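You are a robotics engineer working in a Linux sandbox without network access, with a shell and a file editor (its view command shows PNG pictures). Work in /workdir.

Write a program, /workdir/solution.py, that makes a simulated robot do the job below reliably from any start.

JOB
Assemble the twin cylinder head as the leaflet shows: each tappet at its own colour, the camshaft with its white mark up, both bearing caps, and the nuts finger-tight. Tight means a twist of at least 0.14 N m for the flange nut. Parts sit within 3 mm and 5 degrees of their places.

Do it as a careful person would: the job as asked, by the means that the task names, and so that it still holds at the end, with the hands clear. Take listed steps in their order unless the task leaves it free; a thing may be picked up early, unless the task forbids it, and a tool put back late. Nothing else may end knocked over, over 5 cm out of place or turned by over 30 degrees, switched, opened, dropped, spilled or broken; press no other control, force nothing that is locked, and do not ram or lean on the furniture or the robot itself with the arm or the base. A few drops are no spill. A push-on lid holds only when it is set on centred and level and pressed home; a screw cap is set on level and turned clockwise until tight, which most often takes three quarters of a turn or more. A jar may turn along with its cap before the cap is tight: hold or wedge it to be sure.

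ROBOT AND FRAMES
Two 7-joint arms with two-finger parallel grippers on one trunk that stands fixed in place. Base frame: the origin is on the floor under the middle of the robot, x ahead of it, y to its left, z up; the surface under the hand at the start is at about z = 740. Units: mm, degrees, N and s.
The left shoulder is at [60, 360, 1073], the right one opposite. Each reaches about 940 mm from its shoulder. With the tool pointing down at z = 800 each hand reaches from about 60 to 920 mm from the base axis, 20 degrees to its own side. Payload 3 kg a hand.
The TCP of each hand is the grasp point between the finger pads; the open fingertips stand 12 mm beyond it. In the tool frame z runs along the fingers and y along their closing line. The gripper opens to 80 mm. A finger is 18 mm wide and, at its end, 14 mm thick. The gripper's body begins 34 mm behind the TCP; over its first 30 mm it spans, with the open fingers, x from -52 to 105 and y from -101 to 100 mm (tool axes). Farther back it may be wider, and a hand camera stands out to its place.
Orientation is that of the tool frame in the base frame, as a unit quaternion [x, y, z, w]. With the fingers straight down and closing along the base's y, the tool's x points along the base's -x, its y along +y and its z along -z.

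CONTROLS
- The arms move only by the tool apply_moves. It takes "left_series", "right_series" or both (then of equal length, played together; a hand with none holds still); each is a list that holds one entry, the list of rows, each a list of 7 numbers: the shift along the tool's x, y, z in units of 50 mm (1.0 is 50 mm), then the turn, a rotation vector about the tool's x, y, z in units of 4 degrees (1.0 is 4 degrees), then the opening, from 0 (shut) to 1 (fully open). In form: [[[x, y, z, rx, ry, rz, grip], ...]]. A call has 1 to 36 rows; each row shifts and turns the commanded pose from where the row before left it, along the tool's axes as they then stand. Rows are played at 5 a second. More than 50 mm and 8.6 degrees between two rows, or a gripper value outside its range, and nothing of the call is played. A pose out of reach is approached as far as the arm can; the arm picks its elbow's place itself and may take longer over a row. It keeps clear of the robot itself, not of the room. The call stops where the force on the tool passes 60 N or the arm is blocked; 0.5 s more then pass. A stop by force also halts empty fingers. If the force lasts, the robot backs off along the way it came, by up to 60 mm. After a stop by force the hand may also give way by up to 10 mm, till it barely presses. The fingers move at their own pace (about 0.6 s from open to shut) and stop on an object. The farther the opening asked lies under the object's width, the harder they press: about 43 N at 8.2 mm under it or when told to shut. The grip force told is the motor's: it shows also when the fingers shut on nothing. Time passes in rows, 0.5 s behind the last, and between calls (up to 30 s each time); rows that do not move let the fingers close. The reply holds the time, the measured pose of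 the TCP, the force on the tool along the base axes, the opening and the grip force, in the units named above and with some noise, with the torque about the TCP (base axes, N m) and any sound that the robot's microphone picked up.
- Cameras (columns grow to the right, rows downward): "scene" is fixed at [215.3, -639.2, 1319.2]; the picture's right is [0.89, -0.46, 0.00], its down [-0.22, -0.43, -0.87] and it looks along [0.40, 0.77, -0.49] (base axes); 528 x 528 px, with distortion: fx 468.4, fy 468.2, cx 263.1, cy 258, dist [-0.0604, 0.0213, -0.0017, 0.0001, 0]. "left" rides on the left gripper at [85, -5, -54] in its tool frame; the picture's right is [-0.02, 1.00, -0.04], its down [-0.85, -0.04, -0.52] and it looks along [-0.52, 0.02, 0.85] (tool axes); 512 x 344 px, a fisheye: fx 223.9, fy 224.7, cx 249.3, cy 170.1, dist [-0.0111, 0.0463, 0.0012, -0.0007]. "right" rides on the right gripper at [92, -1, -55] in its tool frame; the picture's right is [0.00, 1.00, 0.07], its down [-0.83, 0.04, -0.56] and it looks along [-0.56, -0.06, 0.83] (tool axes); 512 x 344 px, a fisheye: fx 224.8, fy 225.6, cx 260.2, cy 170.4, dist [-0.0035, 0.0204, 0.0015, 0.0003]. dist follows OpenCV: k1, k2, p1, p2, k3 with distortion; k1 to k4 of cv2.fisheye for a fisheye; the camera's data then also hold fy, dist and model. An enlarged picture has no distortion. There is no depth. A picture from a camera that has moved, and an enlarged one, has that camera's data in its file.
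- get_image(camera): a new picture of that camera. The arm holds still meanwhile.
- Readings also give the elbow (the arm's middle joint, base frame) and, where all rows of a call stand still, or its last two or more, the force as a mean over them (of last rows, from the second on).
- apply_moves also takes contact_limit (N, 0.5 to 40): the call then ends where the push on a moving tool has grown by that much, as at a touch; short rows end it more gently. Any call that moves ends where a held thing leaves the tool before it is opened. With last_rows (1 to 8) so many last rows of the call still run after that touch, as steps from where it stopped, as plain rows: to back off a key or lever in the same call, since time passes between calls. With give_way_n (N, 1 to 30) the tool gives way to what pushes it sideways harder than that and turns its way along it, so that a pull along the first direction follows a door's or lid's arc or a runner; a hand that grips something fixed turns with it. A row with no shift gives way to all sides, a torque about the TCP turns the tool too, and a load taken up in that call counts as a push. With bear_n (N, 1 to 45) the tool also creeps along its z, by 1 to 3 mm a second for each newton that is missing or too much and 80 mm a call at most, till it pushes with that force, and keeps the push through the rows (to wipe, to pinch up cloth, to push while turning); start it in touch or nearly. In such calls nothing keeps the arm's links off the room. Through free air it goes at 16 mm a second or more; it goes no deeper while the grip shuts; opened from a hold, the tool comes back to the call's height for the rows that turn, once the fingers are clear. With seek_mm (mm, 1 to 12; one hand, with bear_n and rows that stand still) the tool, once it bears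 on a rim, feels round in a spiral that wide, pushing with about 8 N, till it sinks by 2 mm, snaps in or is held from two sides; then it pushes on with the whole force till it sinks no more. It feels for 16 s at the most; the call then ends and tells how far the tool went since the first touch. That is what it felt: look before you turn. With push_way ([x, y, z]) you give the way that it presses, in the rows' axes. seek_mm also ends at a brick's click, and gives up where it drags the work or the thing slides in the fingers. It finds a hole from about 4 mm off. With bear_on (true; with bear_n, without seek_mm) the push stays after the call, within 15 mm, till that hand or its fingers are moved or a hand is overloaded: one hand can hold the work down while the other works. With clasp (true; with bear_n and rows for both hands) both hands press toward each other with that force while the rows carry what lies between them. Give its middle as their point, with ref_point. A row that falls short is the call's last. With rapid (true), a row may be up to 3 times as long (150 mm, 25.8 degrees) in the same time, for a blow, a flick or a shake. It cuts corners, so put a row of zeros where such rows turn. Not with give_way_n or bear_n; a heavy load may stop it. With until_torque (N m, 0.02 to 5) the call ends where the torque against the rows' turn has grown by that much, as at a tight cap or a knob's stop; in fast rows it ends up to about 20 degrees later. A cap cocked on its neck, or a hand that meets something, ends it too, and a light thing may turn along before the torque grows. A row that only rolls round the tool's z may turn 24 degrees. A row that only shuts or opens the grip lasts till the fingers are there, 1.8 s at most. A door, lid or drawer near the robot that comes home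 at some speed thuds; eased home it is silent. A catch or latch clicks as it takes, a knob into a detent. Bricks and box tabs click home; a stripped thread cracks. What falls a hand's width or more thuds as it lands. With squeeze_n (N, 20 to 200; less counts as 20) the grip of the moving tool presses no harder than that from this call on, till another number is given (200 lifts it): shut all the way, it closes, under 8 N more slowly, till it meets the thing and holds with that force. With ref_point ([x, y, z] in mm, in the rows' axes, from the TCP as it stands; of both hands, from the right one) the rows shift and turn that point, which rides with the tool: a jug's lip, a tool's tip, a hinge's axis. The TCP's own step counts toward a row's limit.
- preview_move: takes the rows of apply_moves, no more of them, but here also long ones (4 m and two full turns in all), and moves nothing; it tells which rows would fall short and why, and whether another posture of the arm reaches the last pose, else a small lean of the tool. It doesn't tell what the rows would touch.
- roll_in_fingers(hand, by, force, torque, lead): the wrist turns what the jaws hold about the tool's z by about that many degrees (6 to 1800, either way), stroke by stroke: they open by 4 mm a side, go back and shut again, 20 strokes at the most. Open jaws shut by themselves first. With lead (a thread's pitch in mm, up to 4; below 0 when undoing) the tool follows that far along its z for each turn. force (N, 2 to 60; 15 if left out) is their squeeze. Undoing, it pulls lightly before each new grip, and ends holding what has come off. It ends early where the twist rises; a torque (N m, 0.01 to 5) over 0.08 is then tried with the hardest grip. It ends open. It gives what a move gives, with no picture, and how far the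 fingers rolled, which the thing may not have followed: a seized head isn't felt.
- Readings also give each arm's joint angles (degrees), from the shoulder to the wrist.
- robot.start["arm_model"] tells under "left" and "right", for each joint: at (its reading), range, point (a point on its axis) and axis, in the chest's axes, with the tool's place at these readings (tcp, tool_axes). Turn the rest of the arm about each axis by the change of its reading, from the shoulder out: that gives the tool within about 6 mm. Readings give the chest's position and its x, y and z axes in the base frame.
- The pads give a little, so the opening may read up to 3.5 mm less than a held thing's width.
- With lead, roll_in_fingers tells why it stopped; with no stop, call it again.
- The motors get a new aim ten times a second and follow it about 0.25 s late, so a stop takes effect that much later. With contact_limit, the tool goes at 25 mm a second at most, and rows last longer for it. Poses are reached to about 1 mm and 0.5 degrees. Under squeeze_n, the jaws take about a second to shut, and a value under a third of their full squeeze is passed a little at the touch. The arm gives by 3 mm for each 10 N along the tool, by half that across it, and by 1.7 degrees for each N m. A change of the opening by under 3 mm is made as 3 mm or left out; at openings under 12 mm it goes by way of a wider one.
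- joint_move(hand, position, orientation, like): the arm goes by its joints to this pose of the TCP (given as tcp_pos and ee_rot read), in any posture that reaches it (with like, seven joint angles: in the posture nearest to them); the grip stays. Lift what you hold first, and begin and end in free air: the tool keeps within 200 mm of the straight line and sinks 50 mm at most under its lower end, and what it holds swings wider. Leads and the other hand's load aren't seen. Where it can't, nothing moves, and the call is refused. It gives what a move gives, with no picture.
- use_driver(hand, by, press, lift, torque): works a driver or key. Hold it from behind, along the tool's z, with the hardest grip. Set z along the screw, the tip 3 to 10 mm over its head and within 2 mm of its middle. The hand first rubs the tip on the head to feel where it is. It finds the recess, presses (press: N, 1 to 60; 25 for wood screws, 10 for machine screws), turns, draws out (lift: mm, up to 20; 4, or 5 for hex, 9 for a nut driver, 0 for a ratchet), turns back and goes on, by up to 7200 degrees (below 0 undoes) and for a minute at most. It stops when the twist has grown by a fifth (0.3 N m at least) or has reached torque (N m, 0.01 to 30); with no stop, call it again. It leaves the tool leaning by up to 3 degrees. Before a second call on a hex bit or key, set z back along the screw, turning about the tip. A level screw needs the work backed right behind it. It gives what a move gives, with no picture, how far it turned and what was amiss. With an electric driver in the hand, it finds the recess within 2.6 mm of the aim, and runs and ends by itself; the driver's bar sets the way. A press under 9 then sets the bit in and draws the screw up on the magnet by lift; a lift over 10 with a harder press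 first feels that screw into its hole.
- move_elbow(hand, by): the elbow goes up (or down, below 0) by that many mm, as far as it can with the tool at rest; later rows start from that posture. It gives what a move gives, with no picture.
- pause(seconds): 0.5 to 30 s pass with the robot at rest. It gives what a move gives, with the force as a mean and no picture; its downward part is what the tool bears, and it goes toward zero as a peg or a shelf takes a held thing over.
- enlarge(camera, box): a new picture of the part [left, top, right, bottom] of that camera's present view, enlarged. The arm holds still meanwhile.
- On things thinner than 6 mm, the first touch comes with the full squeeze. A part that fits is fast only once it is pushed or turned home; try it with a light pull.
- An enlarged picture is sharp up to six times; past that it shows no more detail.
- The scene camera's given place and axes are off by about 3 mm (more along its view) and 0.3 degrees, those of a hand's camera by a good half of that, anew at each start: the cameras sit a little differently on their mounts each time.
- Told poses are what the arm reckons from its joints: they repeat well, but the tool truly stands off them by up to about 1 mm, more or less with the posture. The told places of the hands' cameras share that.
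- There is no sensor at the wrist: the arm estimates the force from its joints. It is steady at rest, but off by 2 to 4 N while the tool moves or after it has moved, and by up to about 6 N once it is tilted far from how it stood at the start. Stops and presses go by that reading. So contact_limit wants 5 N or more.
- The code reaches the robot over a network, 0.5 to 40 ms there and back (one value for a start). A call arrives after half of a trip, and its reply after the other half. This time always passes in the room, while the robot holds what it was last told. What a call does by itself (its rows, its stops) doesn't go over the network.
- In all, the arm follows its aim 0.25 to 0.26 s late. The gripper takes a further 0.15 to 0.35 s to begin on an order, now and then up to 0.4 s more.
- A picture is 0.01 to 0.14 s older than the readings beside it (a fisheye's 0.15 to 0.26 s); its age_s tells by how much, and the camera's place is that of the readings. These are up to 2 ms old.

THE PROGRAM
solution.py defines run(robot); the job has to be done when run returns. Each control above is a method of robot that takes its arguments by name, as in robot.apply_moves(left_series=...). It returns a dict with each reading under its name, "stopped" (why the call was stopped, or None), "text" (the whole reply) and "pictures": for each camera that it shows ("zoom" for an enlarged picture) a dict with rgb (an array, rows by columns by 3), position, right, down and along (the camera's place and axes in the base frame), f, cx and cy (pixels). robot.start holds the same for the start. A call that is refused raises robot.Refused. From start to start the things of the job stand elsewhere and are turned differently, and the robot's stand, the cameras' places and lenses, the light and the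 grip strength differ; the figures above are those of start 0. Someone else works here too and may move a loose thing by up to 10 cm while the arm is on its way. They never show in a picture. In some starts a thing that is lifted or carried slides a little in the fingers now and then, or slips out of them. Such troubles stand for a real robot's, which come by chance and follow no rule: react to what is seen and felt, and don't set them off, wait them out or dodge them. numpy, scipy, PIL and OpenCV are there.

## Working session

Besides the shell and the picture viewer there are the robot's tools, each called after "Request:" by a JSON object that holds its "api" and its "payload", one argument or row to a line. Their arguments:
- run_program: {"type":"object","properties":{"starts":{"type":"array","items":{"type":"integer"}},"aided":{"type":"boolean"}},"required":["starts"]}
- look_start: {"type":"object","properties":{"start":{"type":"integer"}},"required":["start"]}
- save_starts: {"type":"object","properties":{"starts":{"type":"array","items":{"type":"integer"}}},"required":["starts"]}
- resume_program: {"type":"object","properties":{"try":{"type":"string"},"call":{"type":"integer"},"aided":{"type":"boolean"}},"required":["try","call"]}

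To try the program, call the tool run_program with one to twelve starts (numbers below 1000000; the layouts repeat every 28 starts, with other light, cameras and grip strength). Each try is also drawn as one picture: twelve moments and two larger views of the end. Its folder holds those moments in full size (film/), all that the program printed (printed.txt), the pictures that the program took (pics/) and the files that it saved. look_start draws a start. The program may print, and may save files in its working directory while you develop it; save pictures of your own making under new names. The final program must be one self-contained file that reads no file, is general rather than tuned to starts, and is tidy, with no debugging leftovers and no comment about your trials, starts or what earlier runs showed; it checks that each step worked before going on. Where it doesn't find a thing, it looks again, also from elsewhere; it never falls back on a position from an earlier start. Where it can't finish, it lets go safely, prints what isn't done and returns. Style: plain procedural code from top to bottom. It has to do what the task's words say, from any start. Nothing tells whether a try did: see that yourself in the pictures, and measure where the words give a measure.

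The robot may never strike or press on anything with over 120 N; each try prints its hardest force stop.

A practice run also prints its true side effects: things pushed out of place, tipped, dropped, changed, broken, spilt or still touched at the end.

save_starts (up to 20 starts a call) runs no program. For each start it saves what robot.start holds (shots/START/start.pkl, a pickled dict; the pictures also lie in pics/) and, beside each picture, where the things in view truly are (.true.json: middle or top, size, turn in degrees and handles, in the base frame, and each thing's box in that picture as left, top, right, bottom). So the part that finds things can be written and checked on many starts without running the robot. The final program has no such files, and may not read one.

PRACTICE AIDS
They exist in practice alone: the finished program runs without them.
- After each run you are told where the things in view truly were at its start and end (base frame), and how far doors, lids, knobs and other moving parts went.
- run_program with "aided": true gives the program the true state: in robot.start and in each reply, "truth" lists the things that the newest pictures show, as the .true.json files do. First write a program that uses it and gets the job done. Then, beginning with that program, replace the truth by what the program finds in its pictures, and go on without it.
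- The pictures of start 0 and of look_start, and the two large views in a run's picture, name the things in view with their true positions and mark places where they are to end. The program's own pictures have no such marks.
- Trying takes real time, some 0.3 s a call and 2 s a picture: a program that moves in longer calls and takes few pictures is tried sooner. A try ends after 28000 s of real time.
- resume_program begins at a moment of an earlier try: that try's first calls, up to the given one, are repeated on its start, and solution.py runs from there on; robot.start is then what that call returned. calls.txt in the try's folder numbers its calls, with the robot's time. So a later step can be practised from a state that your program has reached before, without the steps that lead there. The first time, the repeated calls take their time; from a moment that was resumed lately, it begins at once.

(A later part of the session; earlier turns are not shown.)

```bash
cd /workdir && cat src/h_handle.py src/z_run.py
```

```text
# ---------------------------------------------------------------- handling a part


def views_of(world, arm, part, pose):
    """Close pictures of a part; the camshaft needs two."""
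    if part.kind == "camshaft":
        return [picture(world, arm, apply(pose, (x * world.scale, 0, 0)), 58, part) for x in (-95, 45)]
    return [picture(world, arm, pose[:3, 3], np.linalg.norm(part.model["corners"], axis=1).max() + 14, part)]


def look_again(world, arm, part):
    """Measure a loose part from close by; one that is no longer there is forgotten."""
    views, pose = views_of(world, arm, part, part.pose), part.pose
    if part.kind != "camshaft":
        foot = np.r_[pose[:2, 3], apply(pose, part.model["corners"])[:, 2].min()]
        _, pose = identify({part.kind: part.model}, views[0], foot, 10) or (None, pose)
    pose = refit(part, pose, views, (3, 3, 1, 1, 1, 4))
    if pose is None or not looks_right(part.kind, part.model, pose, views[0]):
        forget(world, part, doubtful=True)
        return False
    either_way = part.kind == "tappet" and tappet_end(part.model, pose, views[0])[1] is None
    part.pose = end_for_end(pose) if either_way and pose[:3, 2] @ part.pose[:3, 2] < 0 else pose
    part.colour = tappet_colour(part, views[0])
    return True


def measure_held(world, arm):
    """See how the part sits in the fingers; tells whether it shows there.

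    One picture tells little about depth, so that is measured only if the part has slid.
    """
    if arm.gap < 5:
        return False
    views = views_of(world, arm, arm.part, arm.tool @ arm.held)
    tool = views[0]["tool"]
    expected = tool @ arm.held
    x, _, z = (arm.held - arm.mount)[:3, 3]
    axes = (tool @ frame(pitch=np.degrees(np.arctan2(x, z))))[:3, :3]
    pose = refit(arm.part, expected, views, (3, 1, 3, 1.9, 5, 1.9), axes)
    if pose is None:
        return False
    if abs((pose - expected)[:3, 3] @ axes[:, 0]) < 1 and angle_between(pose[:3, 2], expected[:3, 2]) < 3:
        pose, _ = fit(arm.part.model, shifted(pose, (expected - pose)[:3, 3]), views,
                      (1, 1, 0.15, 0.5, 0.5, 0.5), (2, 1, 1), axes)
    arm.held = inverse(tool) @ pose
    return True


def let_go(arm, rise=35):
    """Open the fingers a little and lift them off; a cap that stands on an edge is nudged over first."""
    part, arm.part = arm.part, None
    part.pose = arm.tool @ arm.held
    set_fingers(arm, arm.gap + 8)
    if part.kind == "cap" and part.pose[2, 2] < 0.7:
        move(arm, shifted(arm.aim, -20 * unit(part.pose[:3, 2] * (1, 1, 0))), 3, contact_limit=8)
    move(arm, drawn_back(arm.aim, rise), 8)


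def pick(world, parts, seat):
    """Grip one of the parts; gives the arm that holds it, or None."""
    grip = plan_grip(world, parts, seat)
    for _ in range(3):
        if grip is None:
            return None
        arm, part, hover = grip.arm, grip.part, drawn_back(grip.tool)
        arm.opening = grip.opening
        if not (travel(world, arm, hover) and look_again(world, arm, part) and part.colour in (seat.colour, None)):
            break
        grip = plan_grip(world, [part], seat)
        if grip is None or grip.arm is not arm or turn_between(hover, grip.tool) > 45:
            continue
        arm.opening = grip.opening
        if travel(world, arm, drawn_back(grip.tool)) and move_exactly(arm, grip.tool, 7, 0.9):
            set_fingers(arm, 0)
            arm.part, arm.held = part, inverse(arm.tool) @ grip.tool @ grip.held
            arm.held[1, 3] = grip.held[1, 3]
            if arm.gap < span(part.model, grip.held) + 3.5 and measure_held(world, arm):
                return arm
            arm.part = None
            set_fingers(arm, grip.opening)
        move(arm, drawn_back(grip.tool), 10)
        break
    world.failures.append((arm, drawn_back(hover, -HOVER)))
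    return None


def places_to_set_down(world, arm, seat):
    """Poses of the hand that lay its part on free table, or the camshaft on its rest, with their costs."""
    part, options = arm.part, []
    body = body_of(arm, arm.gap + 8)
    if part.kind == "camshaft" and world.rest is not None:
        options += [(0, world.rest @ frame((0, 0, REST_Z * world.scale), yaw, 0, roll) @ inverse(arm.held))
                    for yaw in (0, 180) for roll in range(0, 360, 10)]
    free = CELL * ndimage.distance_transform_edt(ndimage.binary_closing(world.bare))[::6, ::6]
    free -= np.linalg.norm(part.model["corners"], axis=1).max()
    spots = [(3 + max(0, 70 - room) / 10 + np.linalg.norm(spot[:2] - arm.tool[:2, 3]) / 150
              + 4 * max(strain(hand, tool_frame(spot + world.table * UP)) for hand in world.arms), spot)
             for spot, room in zip(GRID[::6, ::6][free > 25], free[free > 25])]
    for yaw in range(0, 360, 30):
        tool = tool_frame(world.table * UP, yaw, *table_lean(part.kind, arm.held))
        lowest = min(apply(tool @ arm.held, part.model["corners"])[:, 2].min(), apply(tool, body)[:, 2].min() - 2)
        options += [(cost, shifted(tool, spot + (world.table - lowest) * UP)) for cost, spot in spots]
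    aligned = part.kind == "camshaft"
    return [(cost + 5 * strain(arm, tool) + turn_between(arm.aim, tool) / 90 + distrust(world, arm, tool)
             + aligned * turn_between(tool @ arm.held, seat.poses[0]) / 15, tool) for cost, tool in options]


def set_down(world, arm, seat):
    """Lay the held part down, as near upright as can be, to take it anew."""
    part = arm.part
    part.pose = arm.tool @ arm.held
    body = body_of(arm, arm.gap + 8)
    others = [(other.model, other.pose) for other in world.parts if other is not part]
    tools = (tool for _, tool in sorted(places_to_set_down(world, arm, seat), key=lambda option: option[0])
             if room_for(world, body, tool) > 3
             and clearance(apply(tool @ arm.held, part.model["edges"][:, :3]), others, 40) > 30)
    for tool in itertools.islice(tools, 0, 60, 5):
        if arm.gap > 5 and can_follow(world, arm, tool) and travel(world, arm, shifted(tool, 35 * UP)):
            move(arm, tool, 4, contact_limit=8)
            if distance(arm.tool, tool) < 12:
                let_go(arm, HOVER)
                break
    if arm.part and arm.gap > 5:
        raise RuntimeError(f"there is no place to lay the {part.kind} down")
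    arm.part = None
    forget(world, part)


def locate_head(world, arm, seat):
    """How far the head stands off its known place, as this camera sees it from here."""
    point = seat.poses[0][:3, 3]
    view = picture(world, arm, point, 120 if seat.kind == "camshaft" else 70)
    pose, score = fit(world.models["head"], world.head, [view], (1.5, 1.5, 1.5, 0.2, 0.2, 0.3), (3, 1.5, 1), pivot=point)
    return pose @ inverse(world.head) if score > 0.25 else np.eye(4)


def line_up(world, arm, seat):
    """Bring the held part right over its seat; gives the hand's pose that would seat it, or None."""
    lift = (ENTRY[seat.kind] * world.scale + 8) * UP
    offset = None
    for _ in range(5):
        seating = plan_seating(world, arm, arm.part, arm.held, seat)
        if seating is None:
            return None
        goal = (np.eye(4) if offset is None else offset) @ seating[1] @ inverse(arm.held)
        hover = shifted(goal, lift)
        if offset is not None and distance(arm.tool, hover) < 12 and turn_between(arm.tool, hover) < 4:
            move_exactly(arm, shifted(hover, -4 * UP))
            seat.offset = offset
            return goal if arm.gap > 5 else None
        if can_follow(world, arm, goal) and travel(world, arm, shifted(hover, 4 * UP)):
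            if not measure_held(world, arm):
                return None
            offset = locate_head(world, arm, seat)
        elif arm.gap > 5:
            world.failures.append((arm, goal))
            measure_held(world, arm)
        else:
            return None
    return None


def lower_in(world, arm, seat, goal):
    """Lower the part as far as the fingers have room; tells whether its seat now guides it."""
    body, guided = body_of(arm, arm.gap + 8), GUIDED[seat.kind] * world.scale
    lifts = np.arange(7 * world.scale if seat.kind == "nut" else -0.5, guided - 1, 0.5)
    margin = 4.5 if seat.kind == "cap" else 1.5
    lift = next((lift for lift in lifts if room_for(world, body, shifted(goal, lift * UP)) > margin), lifts[-1])
    if not move(arm, shifted(goal, lift * UP), 3, contact_limit=9) and arm.tool[2, 3] > goal[2, 3] + guided:
        move(arm, at_height(arm.aim, goal[2, 3] + lift), 1.5, contact_limit=12)
    if seat.kind != "camshaft" and arm.tool[2, 3] > goal[2, 3] + guided and arm.gap > 5:
        play(arm, [arm.aim] * 3, bear_n=8, seek_mm=3, push_way=(-arm.aim[2, :3]).tolist())
    return arm.gap > 5 and arm.tool[2, 3] < goal[2, 3] + guided


def seat_error(world, arm, part, seat):
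    """Look at a part in its seat; gives how high it stands and how far it is tilted, or None."""
    place = seat.offset @ min(seat.poses, key=lambda pose: turn_between(pose, part.pose))
    if part.kind == "camshaft":
        arm = go_and_see(world, place[:3, 3] + 260 * UP, place[:3, 3])
        view = picture(world, arm, apply(place, (-14, 0, 0)), 150, part)
        pose, score = fit_camshaft(part.model, place, view)
        pose = refit(part, shifted(pose, (place - pose)[:3, 3]), [view], (1, 1, 0.5, 1.9, 1.9, 1)) if score > 0.33 else None
    else:
        views = views_of(world, arm, part, blend(place, part.pose, 0.5))
        poses = (refit(part, at_height(place, z), views, (0.2, 0.2, 3, 1.9, 1.9, 1.9))
                 for z in np.arange(place[2, 3] + 2, part.pose[2, 3] + 8, 6))
        pose = next((pose for pose in poses if pose is not None), None)
    if pose is None:
        return None
    part.pose = pose
    return pose[2, 3] - place[2, 3], angle_between(pose[:3, 2], place[:3, 2])


def is_home(error):
    return error is not None and error[0] < 2 and error[1] < 3.5


def press_home(world, arm, part):
    """Push on the top of a part with the shut fingers."""
    start = arm.aim
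    set_fingers(arm, 0)
    move(arm, shifted(start, (part.pose - start)[:3, 3] * (1, 1, 0)), 5, contact_limit=8)
    move(arm, at_height(arm.aim, part.pose[2, 3] - ENTRY[part.kind] / 2), 3, contact_limit=15)
    move(arm, at_height(arm.aim, start[2, 3]), 8)
    set_fingers(arm, 40)


def insert(world, arm, seat):
    """Put the held part into its seat and let go; tells whether that came about."""
    for _ in range(3):
        goal = line_up(world, arm, seat)
        if goal is None:
            return False
        if lower_in(world, arm, seat, goal):
            let_go(arm)
            return True
        move(arm, at_height(arm.aim, goal[2, 3] + ENTRY[seat.kind] + 12), 4)
        world.failures.append((arm, goal))
    return False


def sits_well(world, arm, part, seat):
    """Check a part that was let go in its seat, and press it home if it stands high."""
    error = seat_error(world, arm, part, seat)
    if error and error[0] > 2:
        press_home(world, arm, part)
        error = seat_error(world, arm, part, seat)
    if error is None:
        forget(world, part)
    return is_home(error)


def tighten(world, arm, nut, seat):
    """Run a nut down its stud until it lies on the cap and takes the torque."""
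    torques, tight = [0.2, 0.2, 0.17, 0.15, 0.15], False
    for _ in range(10):
        error = seat_error(world, arm, nut, seat)
        if error is None:
            forget(world, nut)
            return False
        down = error[0] < 1.5
        if down and tight:
            return True
        if not torques:
            break
        stud = at_height(seat.offset @ seat.poses[0], nut.pose[2, 3] + 12 - 3 * world.scale)[:3, 3]
        tool = min((tool_frame(stud, heading(nut.pose) + yaw) for yaw in range(0, 360, 60)),
                   key=lambda tool: 4 * strain(arm, tool) + turn_between(arm.aim, tool) / 90)
        arm.opening = 24.0
        move(arm, at_height(tool, arm.aim[2, 3]))
        move_exactly(arm, tool)
        reply = arm.robot.roll_in_fingers(hand=arm.hand, by=min(1800, 500 + 360 * error[0] / LEAD), lead=LEAD,
                                          torque=torques.pop(0) if down else torques[0])
        note(arm, reply, resync=True)
        tight = "torque asked" in (reply["stopped"] or "")
        move(arm, shifted(arm.aim, 25 * UP), 8)
    raise RuntimeError("a nut does not come tight")


def loose_parts(world, seat):
    """The loose parts for this seat; else tappets that hide their colour."""
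    if seat.kind in missing(world):
        survey(world)
    for colour in (seat.colour, None):
        parts = [part for part in world.parts if (part.kind, part.colour, part.seated) == (seat.kind, colour, False)]
        if parts:
            return parts
    raise RuntimeError(f"a {seat.kind} is nowhere to be seen")


def install(world, seat):
    """Fetch a part for a seat and fit it, starting over whenever a step fails."""
    world.failures, world.doubts = [], []
    for _ in range(16):
        arm = pick(world, loose_parts(world, seat), seat)
        if arm is None:
            continue
        part = arm.part
        if not insert(world, arm, seat):
            set_down(world, arm, seat)
        elif (tighten if seat.kind == "nut" else sits_well)(world, arm, part, seat):
            seat.part, seat.done, part.seated = part, True, True
            return
    raise RuntimeError(f"a {seat.kind} does not go into its place")


# ---------------------------------------------------------------- the job


def align_camshaft(world):
    """Turn the white mark up again if the work on the bearings has rolled the camshaft."""
    seat = next(seat for seat in world.seats if seat.kind == "camshaft")
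    for _ in range(3):
        error = seat_error(world, None, seat.part, seat)
        if error is None or error[1] < 2.8:
            return
        arm = pick(world, [seat.part], seat)
        if arm:
            pose = arm.tool @ arm.held
            upright = pose @ frame(roll=-np.degrees(np.arctan2(pose[2, 1], pose[2, 2])))
            move(arm, upright @ inverse(pose) @ arm.aim, 1, contact_limit=20)
            let_go(arm)


def inspect(world):
    """Look over the finished head; a part that has left its place counts as not done."""
    arm = go_and_see(world, over_head(world, 0, -60, 380), over_head(world, 0, 0, SADDLE_Z))
    for seat in world.seats:
        if seat.kind != "tappet":
            seat.offset = locate_head(world, arm, seat)
            seat.done = is_home(seat_error(world, arm, seat.part, seat))


def clear_hands(world):
    """Lower what a hand still holds until it is borne, let go of it and park both hands."""
    for arm in world.arms:
        if arm.part:
            move(arm, at_height(arm.aim, world.table), 5, contact_limit=8)
            let_go(arm, HOVER)
    make_way(world, None)


def run(robot):
    world = SimpleNamespace(arms=[new_arm(robot, hand) for hand in ("left", "right")], table=740.0,
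                            bare=np.zeros(GRID.shape[:2], bool), fixtures=[], parts=[], seats=[], failures=[],
                            doubts=[], rest=None, last_seen=None)
    try:
        for arm in world.arms:
            calibrate_camera(world, arm)
        measure_head(world)
        world.seats = list_seats(world)
        survey(world)
        for kind, seats in itertools.groupby(world.seats, lambda seat: seat.kind):
            for seat in seats:
                install(world, seat)
            if kind in ("cap", "nut"):
                align_camshaft(world)
        inspect(world)
    except (RuntimeError, robot.Refused) as trouble:
        print("Stopped:", trouble)
    clear_hands(world)
    undone = [f"{seat.colour or ''} {seat.kind}".strip() for seat in world.seats if not seat.done]
    if undone or not world.seats:
        print("Not fitted:", ", ".join(undone) or "all parts")
    else:
        print("The cylinder head is assembled.")
```

```bash
cd /workdir && cat src/d_finding.py
```

```text
# ---------------------------------------------------------------- finding things in pictures

LEAST_SCORE = {"tappet": 0.39, "camshaft": 0.3, "cap": 0.41, "nut": 0.34}
HUES = {"red": 0, "yellow": 50, "green": 135, "blue": 220}


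def colour_match(rgb, colour):
    """How well pixels show one of the four marking colours, from 0 to 1."""
    pixels = np.asarray(rgb, np.float32)
    hue, saturation, value = cv2.cvtColor(pixels.reshape(-1, 1, 3), cv2.COLOR_RGB2HSV)[:, 0].T
    width = 22 if colour in ("red", "yellow") else 40
    match = (np.exp(-(wrap(hue - HUES[colour]) / width) ** 4) * np.clip((saturation - 0.15) / 0.25, 0, 1)
             * np.clip(value * saturation / 20, 0, 1))
    return match.reshape(pixels.shape[:-1])


def colour_at(view, points):
    """The marking colour that shows best at these points, and how well."""
    rgb = sample(view, points, view["rgb"])
    matches = [colour_match(rgb, colour).mean() for colour in COLOURS]
    return COLOURS[np.argmax(matches)], max(matches)


def patch_points(x):
    return block(x + np.arange(-6, 7, 3), (-59, -57), (RIM_Z,))


def head_guesses(view, table):
    """Poses of the head that would explain a row of the four colours, the likeliest first."""
    maps = {colour: cv2.GaussianBlur(colour_match(view["rgb"], colour), (0, 0), 2.5) for colour in COLOURS}
    spots = []
    for colour in ("green", "blue"):
        _, _, stats, centres = cv2.connectedComponentsWithStats((maps[colour] > 0.2).astype(np.uint8))
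        spots.append(on_level(view, centres[(stats[:, 4] > 25) & (stats[:, 4] < 3000)], table + RIM_Z))
    patches = np.array([(x, -61, RIM_Z - 4) for x in BORE_X])
    guesses = []
    for green, blue in itertools.product(*spots):
        for order in itertools.permutations(COLOURS):
            along = (blue - green) / (BORE_X[order.index("blue")] - BORE_X[order.index("green")])
            scale = np.linalg.norm(along)
            if not 0.8 < scale < 1.2:
                continue
            pose = frame(yaw=np.degrees(np.arctan2(along[1], along[0]))) @ np.diag([scale] * 3 + [1])
            pose[:3, 3] = green - apply(pose, patches[order.index("green")])
            match = min(sample(view, apply(pose, [patch]), maps[colour]).item()
                        for patch, colour in zip(patches, order))
            if match > 0.15:
                guesses.append((match, pose))
    return [pose for _, pose in sorted(guesses, key=lambda guess: -guess[0])[:8]]


def find_head(model, view, table):
    """The head's pose, scale included, in one view, and how well it fits."""
    poses = [pose @ frame((0, -61, 0), yaw) @ np.diag([scale, scale, scale, 1]) @ frame((0, 61, 0))
             for pose in head_guesses(view, table) for yaw in (-4, 0, 4) for scale in (0.96, 1.04)]
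    fits = [fit(model, pose, [view], (5, 5, 0, 0, 0, 4, 0.05), (10, 6, 4, 3))
            for _, pose in scan(model, poses, view, 3, 15)[:3]]
    return max(fits, key=lambda result: result[1], default=(None, 0.0))


def resting(model, pose, level):
    """The pose lowered or raised until the model touches the level."""
    return shifted(pose, UP * (level - apply(pose, model["corners"])[:, 2].min()))


def ways_to_lie(kind):
    """For each face or edge that a small part can lie on, its turns about the vertical."""
    faces = {"tappet": [(0, 0, 15), (90, 0, 360), (180, 0, 15)],
             "nut": [(0, 0, 60), (100, 30, 360), (94, 0, 360), (180, 0, 60)],
             "cap": [(0, 0, 180), (90, 0, 180), (180, 0, 180), (270, 0, 180)]}[kind]
    return [[frame(yaw=yaw, pitch=pitch) @ frame(yaw=spin) for yaw in range(0, turn, 6 if kind == "cap" else 15)]
            for pitch, spin, turn in faces]


def silhouette(view, things, grow=0):
    """The pixels that these models cover."""
    mask = np.zeros(view["rgb"].shape[:2], np.uint8)
    for model, pose in things:
        for solid in model["solids"]:
            pixels = np.clip(project(view, apply(pose, solid["corners"])), -2e4, 2e4)
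            cv2.fillConvexPoly(mask, cv2.convexHull(pixels.round().astype(np.int32)), 1)
    return cv2.dilate(mask, disc(grow)) > 0


def disc(radius):
    return cv2.getStructuringElement(cv2.MORPH_ELLIPSE, (2 * round(radius) + 1,) * 2)


def tappet_end(model, pose, view):
    """The colour on the end of a tappet that faces the camera, and whether the pose has that as its top."""
    facing = unit(view["pose"][:3, 3] - pose[:3, 3]) @ pose[:3, 2]
    end = np.sign(facing) * model["corners"][:, 2].max()
    points = apply(pose, lathe([(5, end), (10, end)]))
    points = points[in_sight(view, points)]
    if abs(facing) < 0.17 or len(points) < 8:
        return None, None
    rgb = np.median(sample(view, points, view["rgb"]), 0) + 4
    hue, saturation, _ = cv2.cvtColor(np.float32([[rgb]]), cv2.COLOR_RGB2HSV)[0, 0]
    colour = min(COLOURS, key=lambda colour: abs(wrap(hue - HUES[colour])))
    return (colour if saturation > 0.38 else None), facing > 0


def tappet_colour(part, view):
    """The colour of a tappet that stands upright; in the shade of any other pose it is not to be trusted."""
    upright = part.kind == "tappet" and part.pose[2, 2] > 0.7
    return tappet_end(part.model, part.pose, view)[0] if upright else None


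def shines_lengthwise(model, pose, view):
    """Whether the side of a lying tappet shows the stripes of light that run along a polished cylinder."""
    radius, _, top = model["corners"].max(0)
    side = apply(pose, [ring(radius, z) for z in top * np.linspace(-0.6, 0.6, 5)])
    facing = unit(side[2] - pose[:3, 3]) @ unit(view["pose"][:3, 3] - pose[:3, 3]) > 0.45
    light = sample(view, side[:, facing])[..., 2]
    return light.mean(0).std() > max(0.15, 2 * light.mean(1).std())


def looks_right(kind, model, pose, view):
    """Whether the colours agree: a brass nut, a grey cap, a bright tappet coloured on its top alone."""
    if kind == "tappet":
        colour, top = tappet_end(model, pose, view)
        return top in (None, colour is not None) and (abs(pose[2, 2]) > 0.5 or shines_lengthwise(model, pose, view))
    rgb = view["rgb"][silhouette(view, [(model, pose)])]
    if len(rgb) < 20:
        return False
    brass = np.mean(colour_match(rgb, "yellow") * (rgb.min(1) < 0.55 * rgb.max(1)))
    return brass > 0.25 if kind == "nut" else brass < 0.6


def weight_of_match(model, pose, view, score):
    """The length of the edges that a fit explains beyond chance, in mm."""
    points = visible_edges(model, pose, view)[0]
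    cells = project(view, points) * pixel_size(view, pose[:3, 3]) // 3
    return 3 * len(np.unique(cells, axis=0)) * (score - 0.2)


def could_lie(model, pose, view):
    """Whether a part at this pose is mostly in sight and not inside a known thing."""
    seen, facing = (len(visible_edges(model, pose, view, screened)[0]) for screened in (True, False))
    return seen > 0.55 * facing and clearance(apply(pose, 0.5 * model["edges"][:, :3]), view["screens"]) > 0


def settle(kind, model, start, view):
    """Fit a part from a pose in which it lies flat; it may turn out to be propped up on something."""
    tilt = 5 if rolls(kind, start) else 1
    pose, score = fit(model, start, [view], (2, 2, 1, tilt, tilt, 6), (2.5, 1.5, 1))
    if 0.22 < score < 0.55:
        propped, better = fit(model, pose, [view], (4, 4, 5, 10, 10, 6), (5, 3, 2, 1.5, 1))
        if better - 0.1 > score:
            return propped, better - 0.1
    return pose, score


def rolls(kind, pose):
    return kind in ("tappet", "nut") and abs(pose[2, 2]) < 0.5


def identify(models, view, spot, radius):
    """The small part that lies on the level of a spot and near it: its kind and pose, or None."""
    matches = []
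    known = 0.7 * silhouette(view, view["screens"], 3)
    for kind, model in models.items():
        for turns in ways_to_lie(kind):
            poses = [resting(model, shifted(turn, spot), spot[2]) for turn in turns]
            best = [pose for _, pose in scan(model, poses, view, 1.2 if kind == "cap" else 0.8, radius, known)[:6]]
            for start in best + [end_for_end(pose) for pose in best] if rolls(kind, turns[0]) else best[:4]:
                pose, score = settle(kind, model, start, view)
                if score > LEAST_SCORE[kind] and could_lie(model, pose, view) and looks_right(kind, model, pose, view):
                    matches.append((weight_of_match(model, pose, view, score), kind, pose))
    return max(matches, key=lambda match: match[0])[1:] if matches else None


def refit(part, pose, views, slack, axes=np.eye(3)):
    """A part's pose near the expected one, or None if it does not show there."""
    starts = [pose]
    for k, side in itertools.product(np.nonzero(np.array(slack) >= 2)[0], (-1.5, 1.5)):
        change = np.eye(6)[k] * side * slack[k]
        starts.append(shifted(pose, axes @ change[:3]))
        starts[-1][:3, :3] = Rotation.from_rotvec(axes @ change[3:], degrees=True).as_matrix() @ pose[:3, :3]
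    best, found = LEAST_SCORE[part.kind], None
    for start, spin in itertools.product(starts, (0, -20, 20) if part.kind == "nut" else (0,)):
        fitted, score = fit(part.model, start @ frame(yaw=spin), views, slack, (4, 2, 1, 1), axes)
        if score > best:
            best, found = score + 0.02, fitted
    return found


def find_long_thing(model, view, spot, radius):
    """The pose of the camshaft or its rest, lying level near a spot, and how well it fits."""
    poses = [frame(spot, yaw) for yaw in range(0, 360, 3)]
    fits = [fit(model, pose, [view], (5, 5, 1, 0, 0, 3), (6, 3, 2))
            for _, pose in scan(model, poses, view, 2, radius, 0.7 * silhouette(view, view["screens"], 2))[:8]]
    return max(fits, key=lambda result: result[1], default=(None, 0.0))


def find_mark(model, pose, view):
    """The roll from this pose of the camshaft at which its white mark shows, or None."""
    scale = model["corners"][:, 0].min() / -140
    rim = apply(pose, scale * np.array([ring(21.3, x, count=360, phase=90)[:, [2, 0, 1]] for x in (-137, -135, -133)]))
    light = sample(view, rim).min(2).mean(0)
    inside, left, right = (np.roll(ndimage.uniform_filter1d(light, size, mode="wrap"), by)
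                           for size, by in ((13, 0), (3, 13), (3, -13)))
    facing = np.sum(unit(rim[1] - rim[1].mean(0)) * unit(view["pose"][:3, 3] - rim[1]), 1) > 0.4
    contrast = (inside - np.maximum(left, right)) * facing * in_sight(view, rim[1])
    return wrap(contrast.argmax()) if contrast.max() > 0.42 else None


def fit_camshaft(model, pose, view):
    """The camshaft's pose from a rough one that may be rolled or the wrong way round, and its score."""
    starts = []
    for turn in (np.eye(4), frame((-28, 0, 0), 180), frame(yaw=180)):
        poses = [pose @ turn @ frame(yaw=yaw, pitch=pitch, roll=roll)
                 for yaw in (-1.5, 1.5) for pitch in (-5, 0, 5) for roll in range(0, 360, 20)]
        starts += [start for _, start in scan(model, poses, view, 1.5, 25)[:4]]
    for _ in range(3):
        fits = [fit(model, start, [view], (3, 3, 6, 12, 4, 2), (5, 3, 2, 1.5), start[:3, :3]) for start in starts]
        pose, score = max(fits, key=lambda result: result[1], default=(pose, 0.0))
        mark = find_mark(model, pose, view)
        starts = [pose @ frame(roll=roll) for roll in (range(0, 360, 20) if mark is None else [mark])]
    return pose, score


# ---------------------------------------------------------------- the table top

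CELL = 5
GRID = lattice((100, 1300), (-1100, 1100), (0, 0), CELL)[:, :, 0]


def on_grid(view, mask, table):
    """A picture's mask carried over to the cells of the table."""
    cells = GRID + table * UP
    return in_picture(view, cells) & (sample(view, cells, mask.astype(np.float32))[..., 0] > 0.5)


def roughness(image):
    return np.linalg.norm([ndimage.gaussian_filter(image, (1.2, 1.2, 0), order)
                           for order in ((1, 0, 0), (0, 1, 0))], axis=(0, 3))


def bare_pixels(view, known):
    """The pixels that show nothing but table top, grown from points known to do so."""
    pixels = project(view, known[in_picture(view, known)]).round().astype(int)
    covered = silhouette(view, view["screens"], 1)
    seeds = tuple(pixels[~covered[pixels[:, 1], pixels[:, 0]]].T[::-1])
    if len(seeds[0]) < 20:
        return np.zeros_like(covered)
    tint = unit(cv2.GaussianBlur(view["rgb"].astype(np.float32), (0, 0), 1.2) + 4)
    table = unit(np.median(tint[seeds], 0))
    alike = np.linalg.norm(tint - table, axis=2) < max(0.06, 0.45 * np.linalg.norm(table - 3 ** -0.5))
    labels, _ = ndimage.label(ndimage.binary_opening(alike & ~covered & (roughness(view["log"]) < 0.06)))
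    counts = np.bincount(labels[seeds], minlength=labels.max() + 1)
    return (labels > 0) & (counts[labels] > 10)


def odd_pixels(view, bare):
    """How much each pixel on the table differs from its top, where no known thing accounts for it."""
    top = np.zeros(bare.shape, np.uint8)
    if bare.any():
        cv2.fillConvexPoly(top, cv2.convexHull(cv2.findNonZero(bare.astype(np.uint8))), 1)
    weight = cv2.GaussianBlur(bare.astype(np.float32), (0, 0), 12)[..., None]
    ground = cv2.GaussianBlur(view["log"] * bare[..., None], (0, 0), 12) / (weight + 1e-6)
    odd = np.minimum(np.linalg.norm(view["log"] - ground, axis=2), 0.8)
    return cv2.GaussianBlur(odd * ((top > 0) & ~bare & ~silhouette(view, view["screens"], 3)), (0, 0), 3.5)


def large_spots(view, odd, level):
    _, _, stats, centres = cv2.connectedComponentsWithStats((odd > 0.25).astype(np.uint8))
    order = 1 + np.argsort(-stats[1:, 4])
    return on_level(view, centres[order[stats[order, 4] > 1800]], level)


def small_spots(view, odd, level):
    rows, columns = np.nonzero((odd > 0.25) & (odd == ndimage.maximum_filter(odd, 15)))
    order = np.argsort(-odd[rows, columns])
    return on_level(view, np.c_[columns, rows][order], level + 10) - 10 * UP


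def new_edges(view, earlier, level):
    """How strongly each pixel shows an edge that an earlier view from the same place lacks, from 0 to 1."""
    before = ndimage.maximum_filter(roughness(sample(earlier, level_under(view, level))), 5)
    return np.clip((roughness(view["log"]) - 1.2 * before - 0.02) / 0.06, 0, 1)


def changed_spots(head, views, changes):
    """Points on and round the head where the views agree that something is new, the likeliest first."""
    points = apply(head, lattice((-172, 172), (-104, 104), (8, 160), 4))
    votes = [sample(view, points, cv2.GaussianBlur(change, (0, 0), 7))[..., 0] for view, change in zip(views, changes)]
    near = np.max(votes, 0) > 0.1
    seen = np.array([in_sight(view, points[near]) for view in views])
    points, agreed = points[near], np.sum(np.sqrt(np.array(votes)[:, near]) * seen, 0) / (seen.sum(0) + 0.7)
    spots = []
    while agreed.max(initial=0) > 0.2:
        spots.append(points[agreed.argmax()])
        agreed[np.linalg.norm(points - spots[-1], axis=1) < 28] = 0
    return spots


def all_turns(kind):
    spins = {"tappet": (0,), "nut": (0, 30), "cap": range(0, 180, 12)}[kind]
    return [frame(yaw=yaw, pitch=pitch) @ frame(yaw=spin) for pitch in range(0, 181, 15) for spin in spins
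            for yaw in np.linspace(0, 360, 1 + int(23 * np.sin(np.radians(pitch))), endpoint=False)]


def find_tumbled(kind, model, views, spot):
    """The pose of a part that lies anyhow near a spot, from two views, or None."""
    poses = [shifted(turn, spot) for turn in all_turns(kind)]
    cell, radius = (1.5, 30) if kind == "cap" else (1.0, 22)
    guesses, matches = [], []
    for view in views:
        fits = [fit(model, start, [view], (3, 3, 5, 8, 8, 8), (4, 2.5, 1.5, 1))
                for _, start in scan(model, poses, view, cell, radius, view["unchanged"])[:20]]
        for pose, _ in sorted(fits, key=lambda result: -weight_of_match(model, result[0], view, result[1]))[:6]:
            ray = unit((pose - view["pose"])[:3, 3])
            guesses.append(max((fit(model, shifted(pose, depth * ray), views, (3, 3, 5, 3, 3, 3), (3, 2, 1))
                                for depth in range(-18, 19, 6)), key=lambda result: result[1])[0])
    for pose in guesses + [guess @ frame(pitch=180) for guess in guesses]:
        scores = [fit(model, pose, [view], (1, 1, 1, 1, 1, 1), (2, 1, 1))[1] for view in views]
        weight = sum(weight_of_match(model, pose, view, score) for view, score in zip(views, scores)
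                     if looks_right(kind, model, pose, view))
        if weight > 0 and np.mean(scores) > LEAST_SCORE[kind]:
            matches.append((weight, pose))
    return max(matches, key=lambda match: match[0], default=(0, None))[1]


def find_leaflet(head, light):
    """The middle of the leaflet's foot: a long line behind the head where the white begins."""
    points = lattice((-550, 550), (60, 450), (0, 0), CELL)[:, :, 0]
    best, leaflet = 0.2, None
    for yaw in range(-40, 41, 2):
        pose = head @ frame(yaw=yaw)
        cells = (apply(pose, points) - GRID[0, 0])[..., :2] / CELL
        white = ndimage.map_coordinates(light * 1.0, np.moveaxis(cells, 2, 0), order=1)
        lines = ndimage.uniform_filter1d(ndimage.uniform_filter1d(white, 85, 0, mode="constant"), 15, 0)
        before = np.cumsum(lines, 1)
        match = (before[:, 6:] - 2.5 * before[:, :-6]) / 6
        i, j = np.unravel_index(match.argmax(), match.shape)
        if match[i, j] > best:
            best, leaflet = match[i, j], pose @ frame(points[i, j])
    return leaflet
```

```bash
cd /workdir && cat src/f_survey.py; cat w/t32.py; cat w/ed.py; cat w/x4.py; cat w/ev.sh w/lg.sh
```

```text
# ---------------------------------------------------------------- getting to know the work place

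EYE_HEIGHT = 420
STATIONS = ((0, -130), (-270, -70), (270, -70), (200, 90), (-200, 90), (0, 110), (430, -20), (-430, -20),
            (150, -220), (-150, -220), (400, 220), (-400, 220), (620, 60), (-620, 60))
NEEDED = {"tappet": 4, "camshaft": 1, "cap": 2, "nut": 4}


def over_head(world, x, y, z=0):
    return apply(world.head, (x, y, z))


def spot_head(world, model):
    """Look over the table from one place after another until the head shows."""
    for x, y in itertools.product((490, 620, 380), (130, -130, 400, -400)):
        target = np.array([x + 70, y, world.table])
        arm = go_and_see(world, np.array([x, y, world.table + EYE_HEIGHT]), target)
        view = picture(world, arm, target, 250)
        pose, score = find_head(model, view, world.table)
        if score > 0.35:
            return pose, view
    raise RuntimeError("the cylinder head is nowhere to be seen")


def measure_head(world):
    """Find the head's pose, the scale of the set, the colours' order and the leaflet."""
    model = head_model()
    pose, first = spot_head(world, model)
    arm = min(world.arms, key=lambda arm: np.linalg.norm(arm.shoulder - pose[:3, 3]))
    close, wide = [], []
    for x, y in ((-150, -90), (150, -90), (130, 70), (-130, 70)):
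        middle = apply(pose, (0, 0, RIM_Z))
        go_and_see(world, apply(pose, (x, y, 0)) + EYE_HEIGHT * UP, apply(pose, (x / 2, 70, 0)), [arm])
        close.append(dict(picture(world, arm, middle, 150), arm=arm))
        wide.append(picture(world, arm, apply(pose, (x / 2, 70, 0)), 290))
        starts = [magnified(pose, factor, first["pose"][:3, 3]) for factor in np.arange(0.94, 1.07, 0.02)]
        pose, _ = max((fit(model, start, [first] + close, (5, 5, 10, 0, 0, 2, 0.04), (8, 5, 3))
                       for start in starts), key=lambda result: result[1])
    pose, score = fit(model, pose, close, (3, 3, 5, 0, 0, 1, 0.02), (3, 1.5, 1.5))
    world.colours = [max((colour_at(view, apply(pose, patch_points(x))) for view in close),
                         key=lambda result: result[1])[0] for x in BORE_X]
    if score < 0.3 or set(world.colours) != set(COLOURS):
        raise RuntimeError("the cylinder head does not look as expected")
    world.scale, world.table, world.bare_head = pose[2, 2], pose[2, 3], close
    world.head = magnified(pose, 1 / world.scale, pose[:3, 3])
    world.models = {name: scaled(make(), world.scale) for name, make in (
        ("head", head_model), ("rest", rest_model), ("tappet", tappet_model), ("camshaft", camshaft_model),
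        ("cap", cap_model), ("nut", nut_model))}
    world.fixtures.append((world.models["head"], world.head))
    measure_leaflet(world, wide)


def measure_leaflet(world, views):
    """Add the leaflet to the things that the hands must keep clear of."""
    light = np.zeros(GRID.shape[:2], bool)
    for view in views:
        view["screens"] = view["fingers"] + world.fixtures
        bare = map_table(world, view)
        palest = view["log"].min(2)
        if bare.any():
            white = (palest > np.median(palest[bare]) + 0.5) & ~silhouette(view, view["screens"], 4)
            light |= on_grid(view, white, world.table)
    rough = find_leaflet(world.head, light & ~world.bare)
    if rough is None:
        return
    pose, score = fit(leaflet_model(), rough, views, (15, 10, 2, 1, 0, 3, 0.04), (30, 15, 8, 4))
    scale = np.linalg.norm(pose[:3, 0])
    if score > 0.4:
        world.fixtures.append((scaled(leaflet_model(4), scale), magnified(pose, 1 / scale, pose[:3, 3])))
    else:
        world.fixtures.append((leaflet_model(25), rough))


def map_table(world, view):
    """Add the bare table that a view shows to the map; gives its pixels."""
    round_head = apply(world.head, lattice((-250, 250), (-140, 80), (0, 0), 10).reshape(-1, 3))
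    bare = bare_pixels(view, np.vstack([round_head, GRID[world.bare] + world.table * UP]))
    world.bare |= on_grid(view, bare, world.table)
    return bare


def add_part(world, kind, pose, view):
    part = SimpleNamespace(kind=kind, model=world.models[kind], pose=pose, seated=False)
    part.colour = tappet_colour(part, view)
    world.parts.append(part)


def forget(world, part, doubtful=False):
    world.parts = [other for other in world.parts if other is not part or part.seated]
    world.last_seen = np.r_[part.pose[:2, 3], world.table]
    if doubtful:
        world.doubts.append(part.pose)


def is_mirage(world, pose):
    """Whether a part seen at this very place has come to nothing time and again."""
    return sum(distance(doubt, pose) < 6 for doubt in world.doubts) >= 3


def missing(world):
    return [kind for kind, count in NEEDED.items() if sum(part.kind == kind for part in world.parts) < count]


def find_camshaft(world, arm, view, bare):
    model = world.models["camshaft"]
    spots = list(large_spots(view, odd_pixels(view, bare), world.table + 28)[:3])
    if world.rest is not None:
        spots += [apply(world.rest, (0, 0, REST_Z * world.scale)), over_head(world, 0, 0, SADDLE_Z * world.scale)]
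    for spot in spots:
        pose, score = find_long_thing(model, view, spot, 70)
        if score > 0.2:
            close = picture(world, arm, apply(pose, (-14, 0, 0)), 160)
            pose, score = fit_camshaft(model, pose, close)
            if score > 0.36:
                add_part(world, "camshaft", pose, close)
                return


def find_rest(world, arm, view, bare):
    spots = [part.pose[:3, 3] for part in world.parts if part.kind == "camshaft"]
    for spot in spots + list(large_spots(view, odd_pixels(view, bare), world.table)[:2]):
        spot = np.r_[spot[:2], world.table]
        if in_picture(view, spot, 40):
            pose, score = find_long_thing(world.models["rest"], picture(world, arm, spot, 170), spot, 100)
            if score > 0.48:
                world.rest = pose
                world.fixtures.append((world.models["rest"], pose))
                return


def look_over_table(world, arm, target, radius):
    """From where the hand stands, map the table round a target and name what lies there."""
    view = picture(world, arm, target, radius)
    bare = map_table(world, view)
    if "camshaft" in missing(world):
        find_camshaft(world, arm, view, bare)
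    if world.rest is None and "camshaft" not in missing(world):
        view["screens"] = view["fingers"] + known_things(world)
        find_rest(world, arm, view, bare)
    models = {kind: world.models[kind] for kind in ("tappet", "cap", "nut")}
    tried = []
    while set(missing(world)) & set(models) and len(tried) < 18:
        view["screens"] = view["fingers"] + known_things(world)
        spots = [spot for spot in small_spots(view, odd_pixels(view, bare), world.table)
                 if np.linalg.norm(spot - target) < radius and all(np.linalg.norm(spot - old) > 22 for old in tried)]
        if not spots:
            return
        tried.append(spots[0])
        close = picture(world, arm, spots[0] + 10 * UP, 75)
        found = identify(models, close, spots[0], 30)
        if found and found[0] in missing(world) and not is_mirage(world, found[1]):
            add_part(world, *found, close)


def look_as_before(world, earlier, point, radius):
    """A new picture from where an earlier one was taken."""
    arm = earlier["arm"]
    arm.opening = 80.0
    make_way(world, arm)
    travel(world, arm, earlier["tool"])
    return picture(world, arm, point, radius)


def search_head(world):
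    """Look for missing parts on and round the head, by what has changed since it was bare."""
    middle = over_head(world, 0, 0, RIM_Z * world.scale)
    views = [look_as_before(world, earlier, middle, 150) for earlier in world.bare_head]
    known = [(part.model, part.pose) for part in world.parts]
    changes = [new_edges(view, earlier, middle[2] - 20) * ~silhouette(view, known, 4)
               for view, earlier in zip(views, world.bare_head)]
    blots = [cv2.GaussianBlur(change, (0, 0), 3) for change in changes]
    for spot in changed_spots(world.head, views, changes)[:5]:
        kinds = [kind for kind in missing(world) if kind != "camshaft"]
        if not kinds:
            return
        near = spot + ring(8, 6)
        shown = [in_sight(view, near).mean() * sample(view, near, blot).mean() for view, blot in zip(views, blots)]
        pair = []
        for k in np.argsort(shown)[-2:]:
            close = look_as_before(world, world.bare_head[k], spot, 60)
            pair.append(dict(close, unchanged=sample(views[k], level_under(close, spot[2]), blots[k])[..., 0] < 0.05))
        for kind in kinds:
            pose = find_tumbled(kind, world.models[kind], pair, spot)
            if pose is not None and not is_mirage(world, pose):
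                add_part(world, kind, pose, pair[1])
                break


def survey(world):
    """Look for every part that is not accounted for, first where one was last seen."""
    stations = [over_head(world, x, y) for x, y in STATIONS]
    if world.last_seen is not None:
        stations = sorted(stations + [world.last_seen], key=lambda at: np.linalg.norm(at - world.last_seen))
    for count, station in enumerate(stations, 1):
        if not missing(world):
            return
        try:
            arm = go_and_see(world, station + EYE_HEIGHT * UP, station)
        except RuntimeError:
            continue
        look_over_table(world, arm, station, 240)
        if count == (2 if world.last_seen is not None else len(stations)) and missing(world):
            search_head(world)


from t23 import *
import re
def stat(model,pose,view):
    facing=unit(view["pose"][:3,3]-pose[:3,3])@pose[:3,2];top=model['corners'][:,2].max()
    pts=apply(pose,top/9*lattice((-5,5),(-16,16),(9*np.sign(facing),)*2,2)[:,:,0])
    light=np.median(sample(view,pts).mean(2),0)
    return round(float(abs(facing)),1),round(float(np.ptp(light)),2),round(float(abs(light[2:]-light[:-2]).max()),2)
R={0:[],1:[]}
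for f in sorted(glob.glob('runs/02[5678]*/debug.txt')):
    run=f.split('/')[1]
    for m in re.finditer(r'^ *(\d+) .*identify.*-> \(cap,P\(\[ *(\S+) +(\S+) +([^\] ]+) *\] y(\S+) t([\d.]+)',open(f).read(),re.M):
        n,x,y,z,yaw,t=map(float,m.groups())
        if 20<t<160 or (t<20 and n%3 and run!='028_start97'): continue
        try: w,v=view_of(run,int(n))
        except Exception as e: continue
        P,sc=fit(w.models['cap'],frame((x,y,z),yaw,180*(t>90)),[v],(3,3,1,1,1,3),(4,2,1))
        R[int(t>90)].append((stat(w.models['cap'],P,v)[::-1],run[1:3]+run[9:],int(n)))
print('up',len(R[0]),sorted(R[0])[-16:]);print('down',len(R[1]),sorted(R[1])[:12])
import glob
def rep(a,b,n=1):
    hit=[f for f in sorted(glob.glob('/workdir/src/*.py')) if a in open(f).read()]
    assert len(hit)==1,(hit,a)
    s=open(hit[0]).read();assert n==0 or s.count(a)==n,(s.count(a),a)
    open(hit[0],'w').write(s.replace(a,b))
def fun(name,text):
    import re
    hit=[f for f in sorted(glob.glob('/workdir/src/*.py')) if f'\ndef {name}(' in open(f).read()]
    assert len(hit)==1,(hit,name)
    s=open(hit[0]).read();a=s.index(f'\ndef {name}(')+1;b=s.find('\n\n\n',a);b=len(s) if b<0 else b+3
    open(hit[0],'w').write(s[:a]+(text.strip('\n')+'\n\n\n' if text.strip() else '')+s[b:])


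def _drop_on_head(world, seat, rng):
    arm = None
    while arm is None: arm = pick(world, loose_parts(world, seat), seat)
    part = arm.part
    goal = plan_seating(world, arm, part, arm.held, seat)[1] @ inverse(arm.held)
    way, _ = route(world, arm, shifted(goal, (ENTRY[seat.kind] + 12) * UP))
    over = [i for i, p in enumerate(way) if (abs(apply(inverse(world.head), p[:3, 3])[:2]) < (140, 80)).all() and distance(at_height(p, 0), at_height(goal, 0)) > 8]
    k = rng.choice(over); play(arm, way[:k + 1] + [way[k]])
    arm.part = None; set_fingers(arm, arm.gap + 6); arm.robot.pause(seconds=2); forget(world, part); _log('FORCED DROP', part.kind)
    move(arm, shifted(arm.aim, 30 * UP))
_install = install
def install(world, seat):
    rng = _D.setdefault('rng', np.random.default_rng(int(world.head[0, 3] * 100)))
    if rng.random() < dict(tappet=.45, camshaft=0, cap=.3, nut=.2)[seat.kind]: _drop_on_head(world, seat, rng)
    _install(world, seat)
    if seat is world.seats[6]:
        s = world.seats[4]; arm = pick(world, [s.part], s)
        if arm:
            pose = arm.tool @ arm.held; move(arm, pose @ frame(roll=rng.choice([-12, 8])) @ inverse(pose) @ arm.aim, 1, contact_limit=20); let_go(arm); _log('FORCED ROLL')
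#!/bin/bash
# ev.sh run from to : story line only
/workdir/w/lg.sh $1 ${2:-0} ${3:-9999} 400 | grep -v "refit\|identify.*None\|pick (\|go_and_see\|travel.*True\|<pick -> [lr]\|line_up [lr]\|<set_down\|survey\|head off\|measure_held.*True\|<line_up -> P\|lower_in [lr]\|<lower_in -> True\|sits_well [lr]\|<sits_well -> True\|tighten [lr]\|<tighten -> True\|look_again.*True\|find_\|fit_cam\|measure_head" | sed -e 's/\([0-9]\)\.[0-9]*\([] ]\)/\1\2/g; s/stopped in row/row/; s/; the commanded pose is now the measured one//; s/plan_grip (.*) seat ->/plan/; s/identify \[[^]]*\]/id/; s/seat_error [a-z]* {\([a-z]*\).*} seat/err \1/; s/the force on the tool changed by as much as was asked/touch/' | cut -c1-${4:-150}
#!/bin/bash
# lg.sh run from to
awk -v a=$2 -v b=$3 '$1>=a && $1<=b' /workdir/runs/$1/debug.txt | grep -v "<install\|<insert\|  insert \|<go_and" | sed -e 's/np.float64//g; s/apply_moves //; s/.contact_limit.: /cl/; s/ None False//; s/  */ /g; s/\[\]$//' | cut -c1-${4:-170}
```

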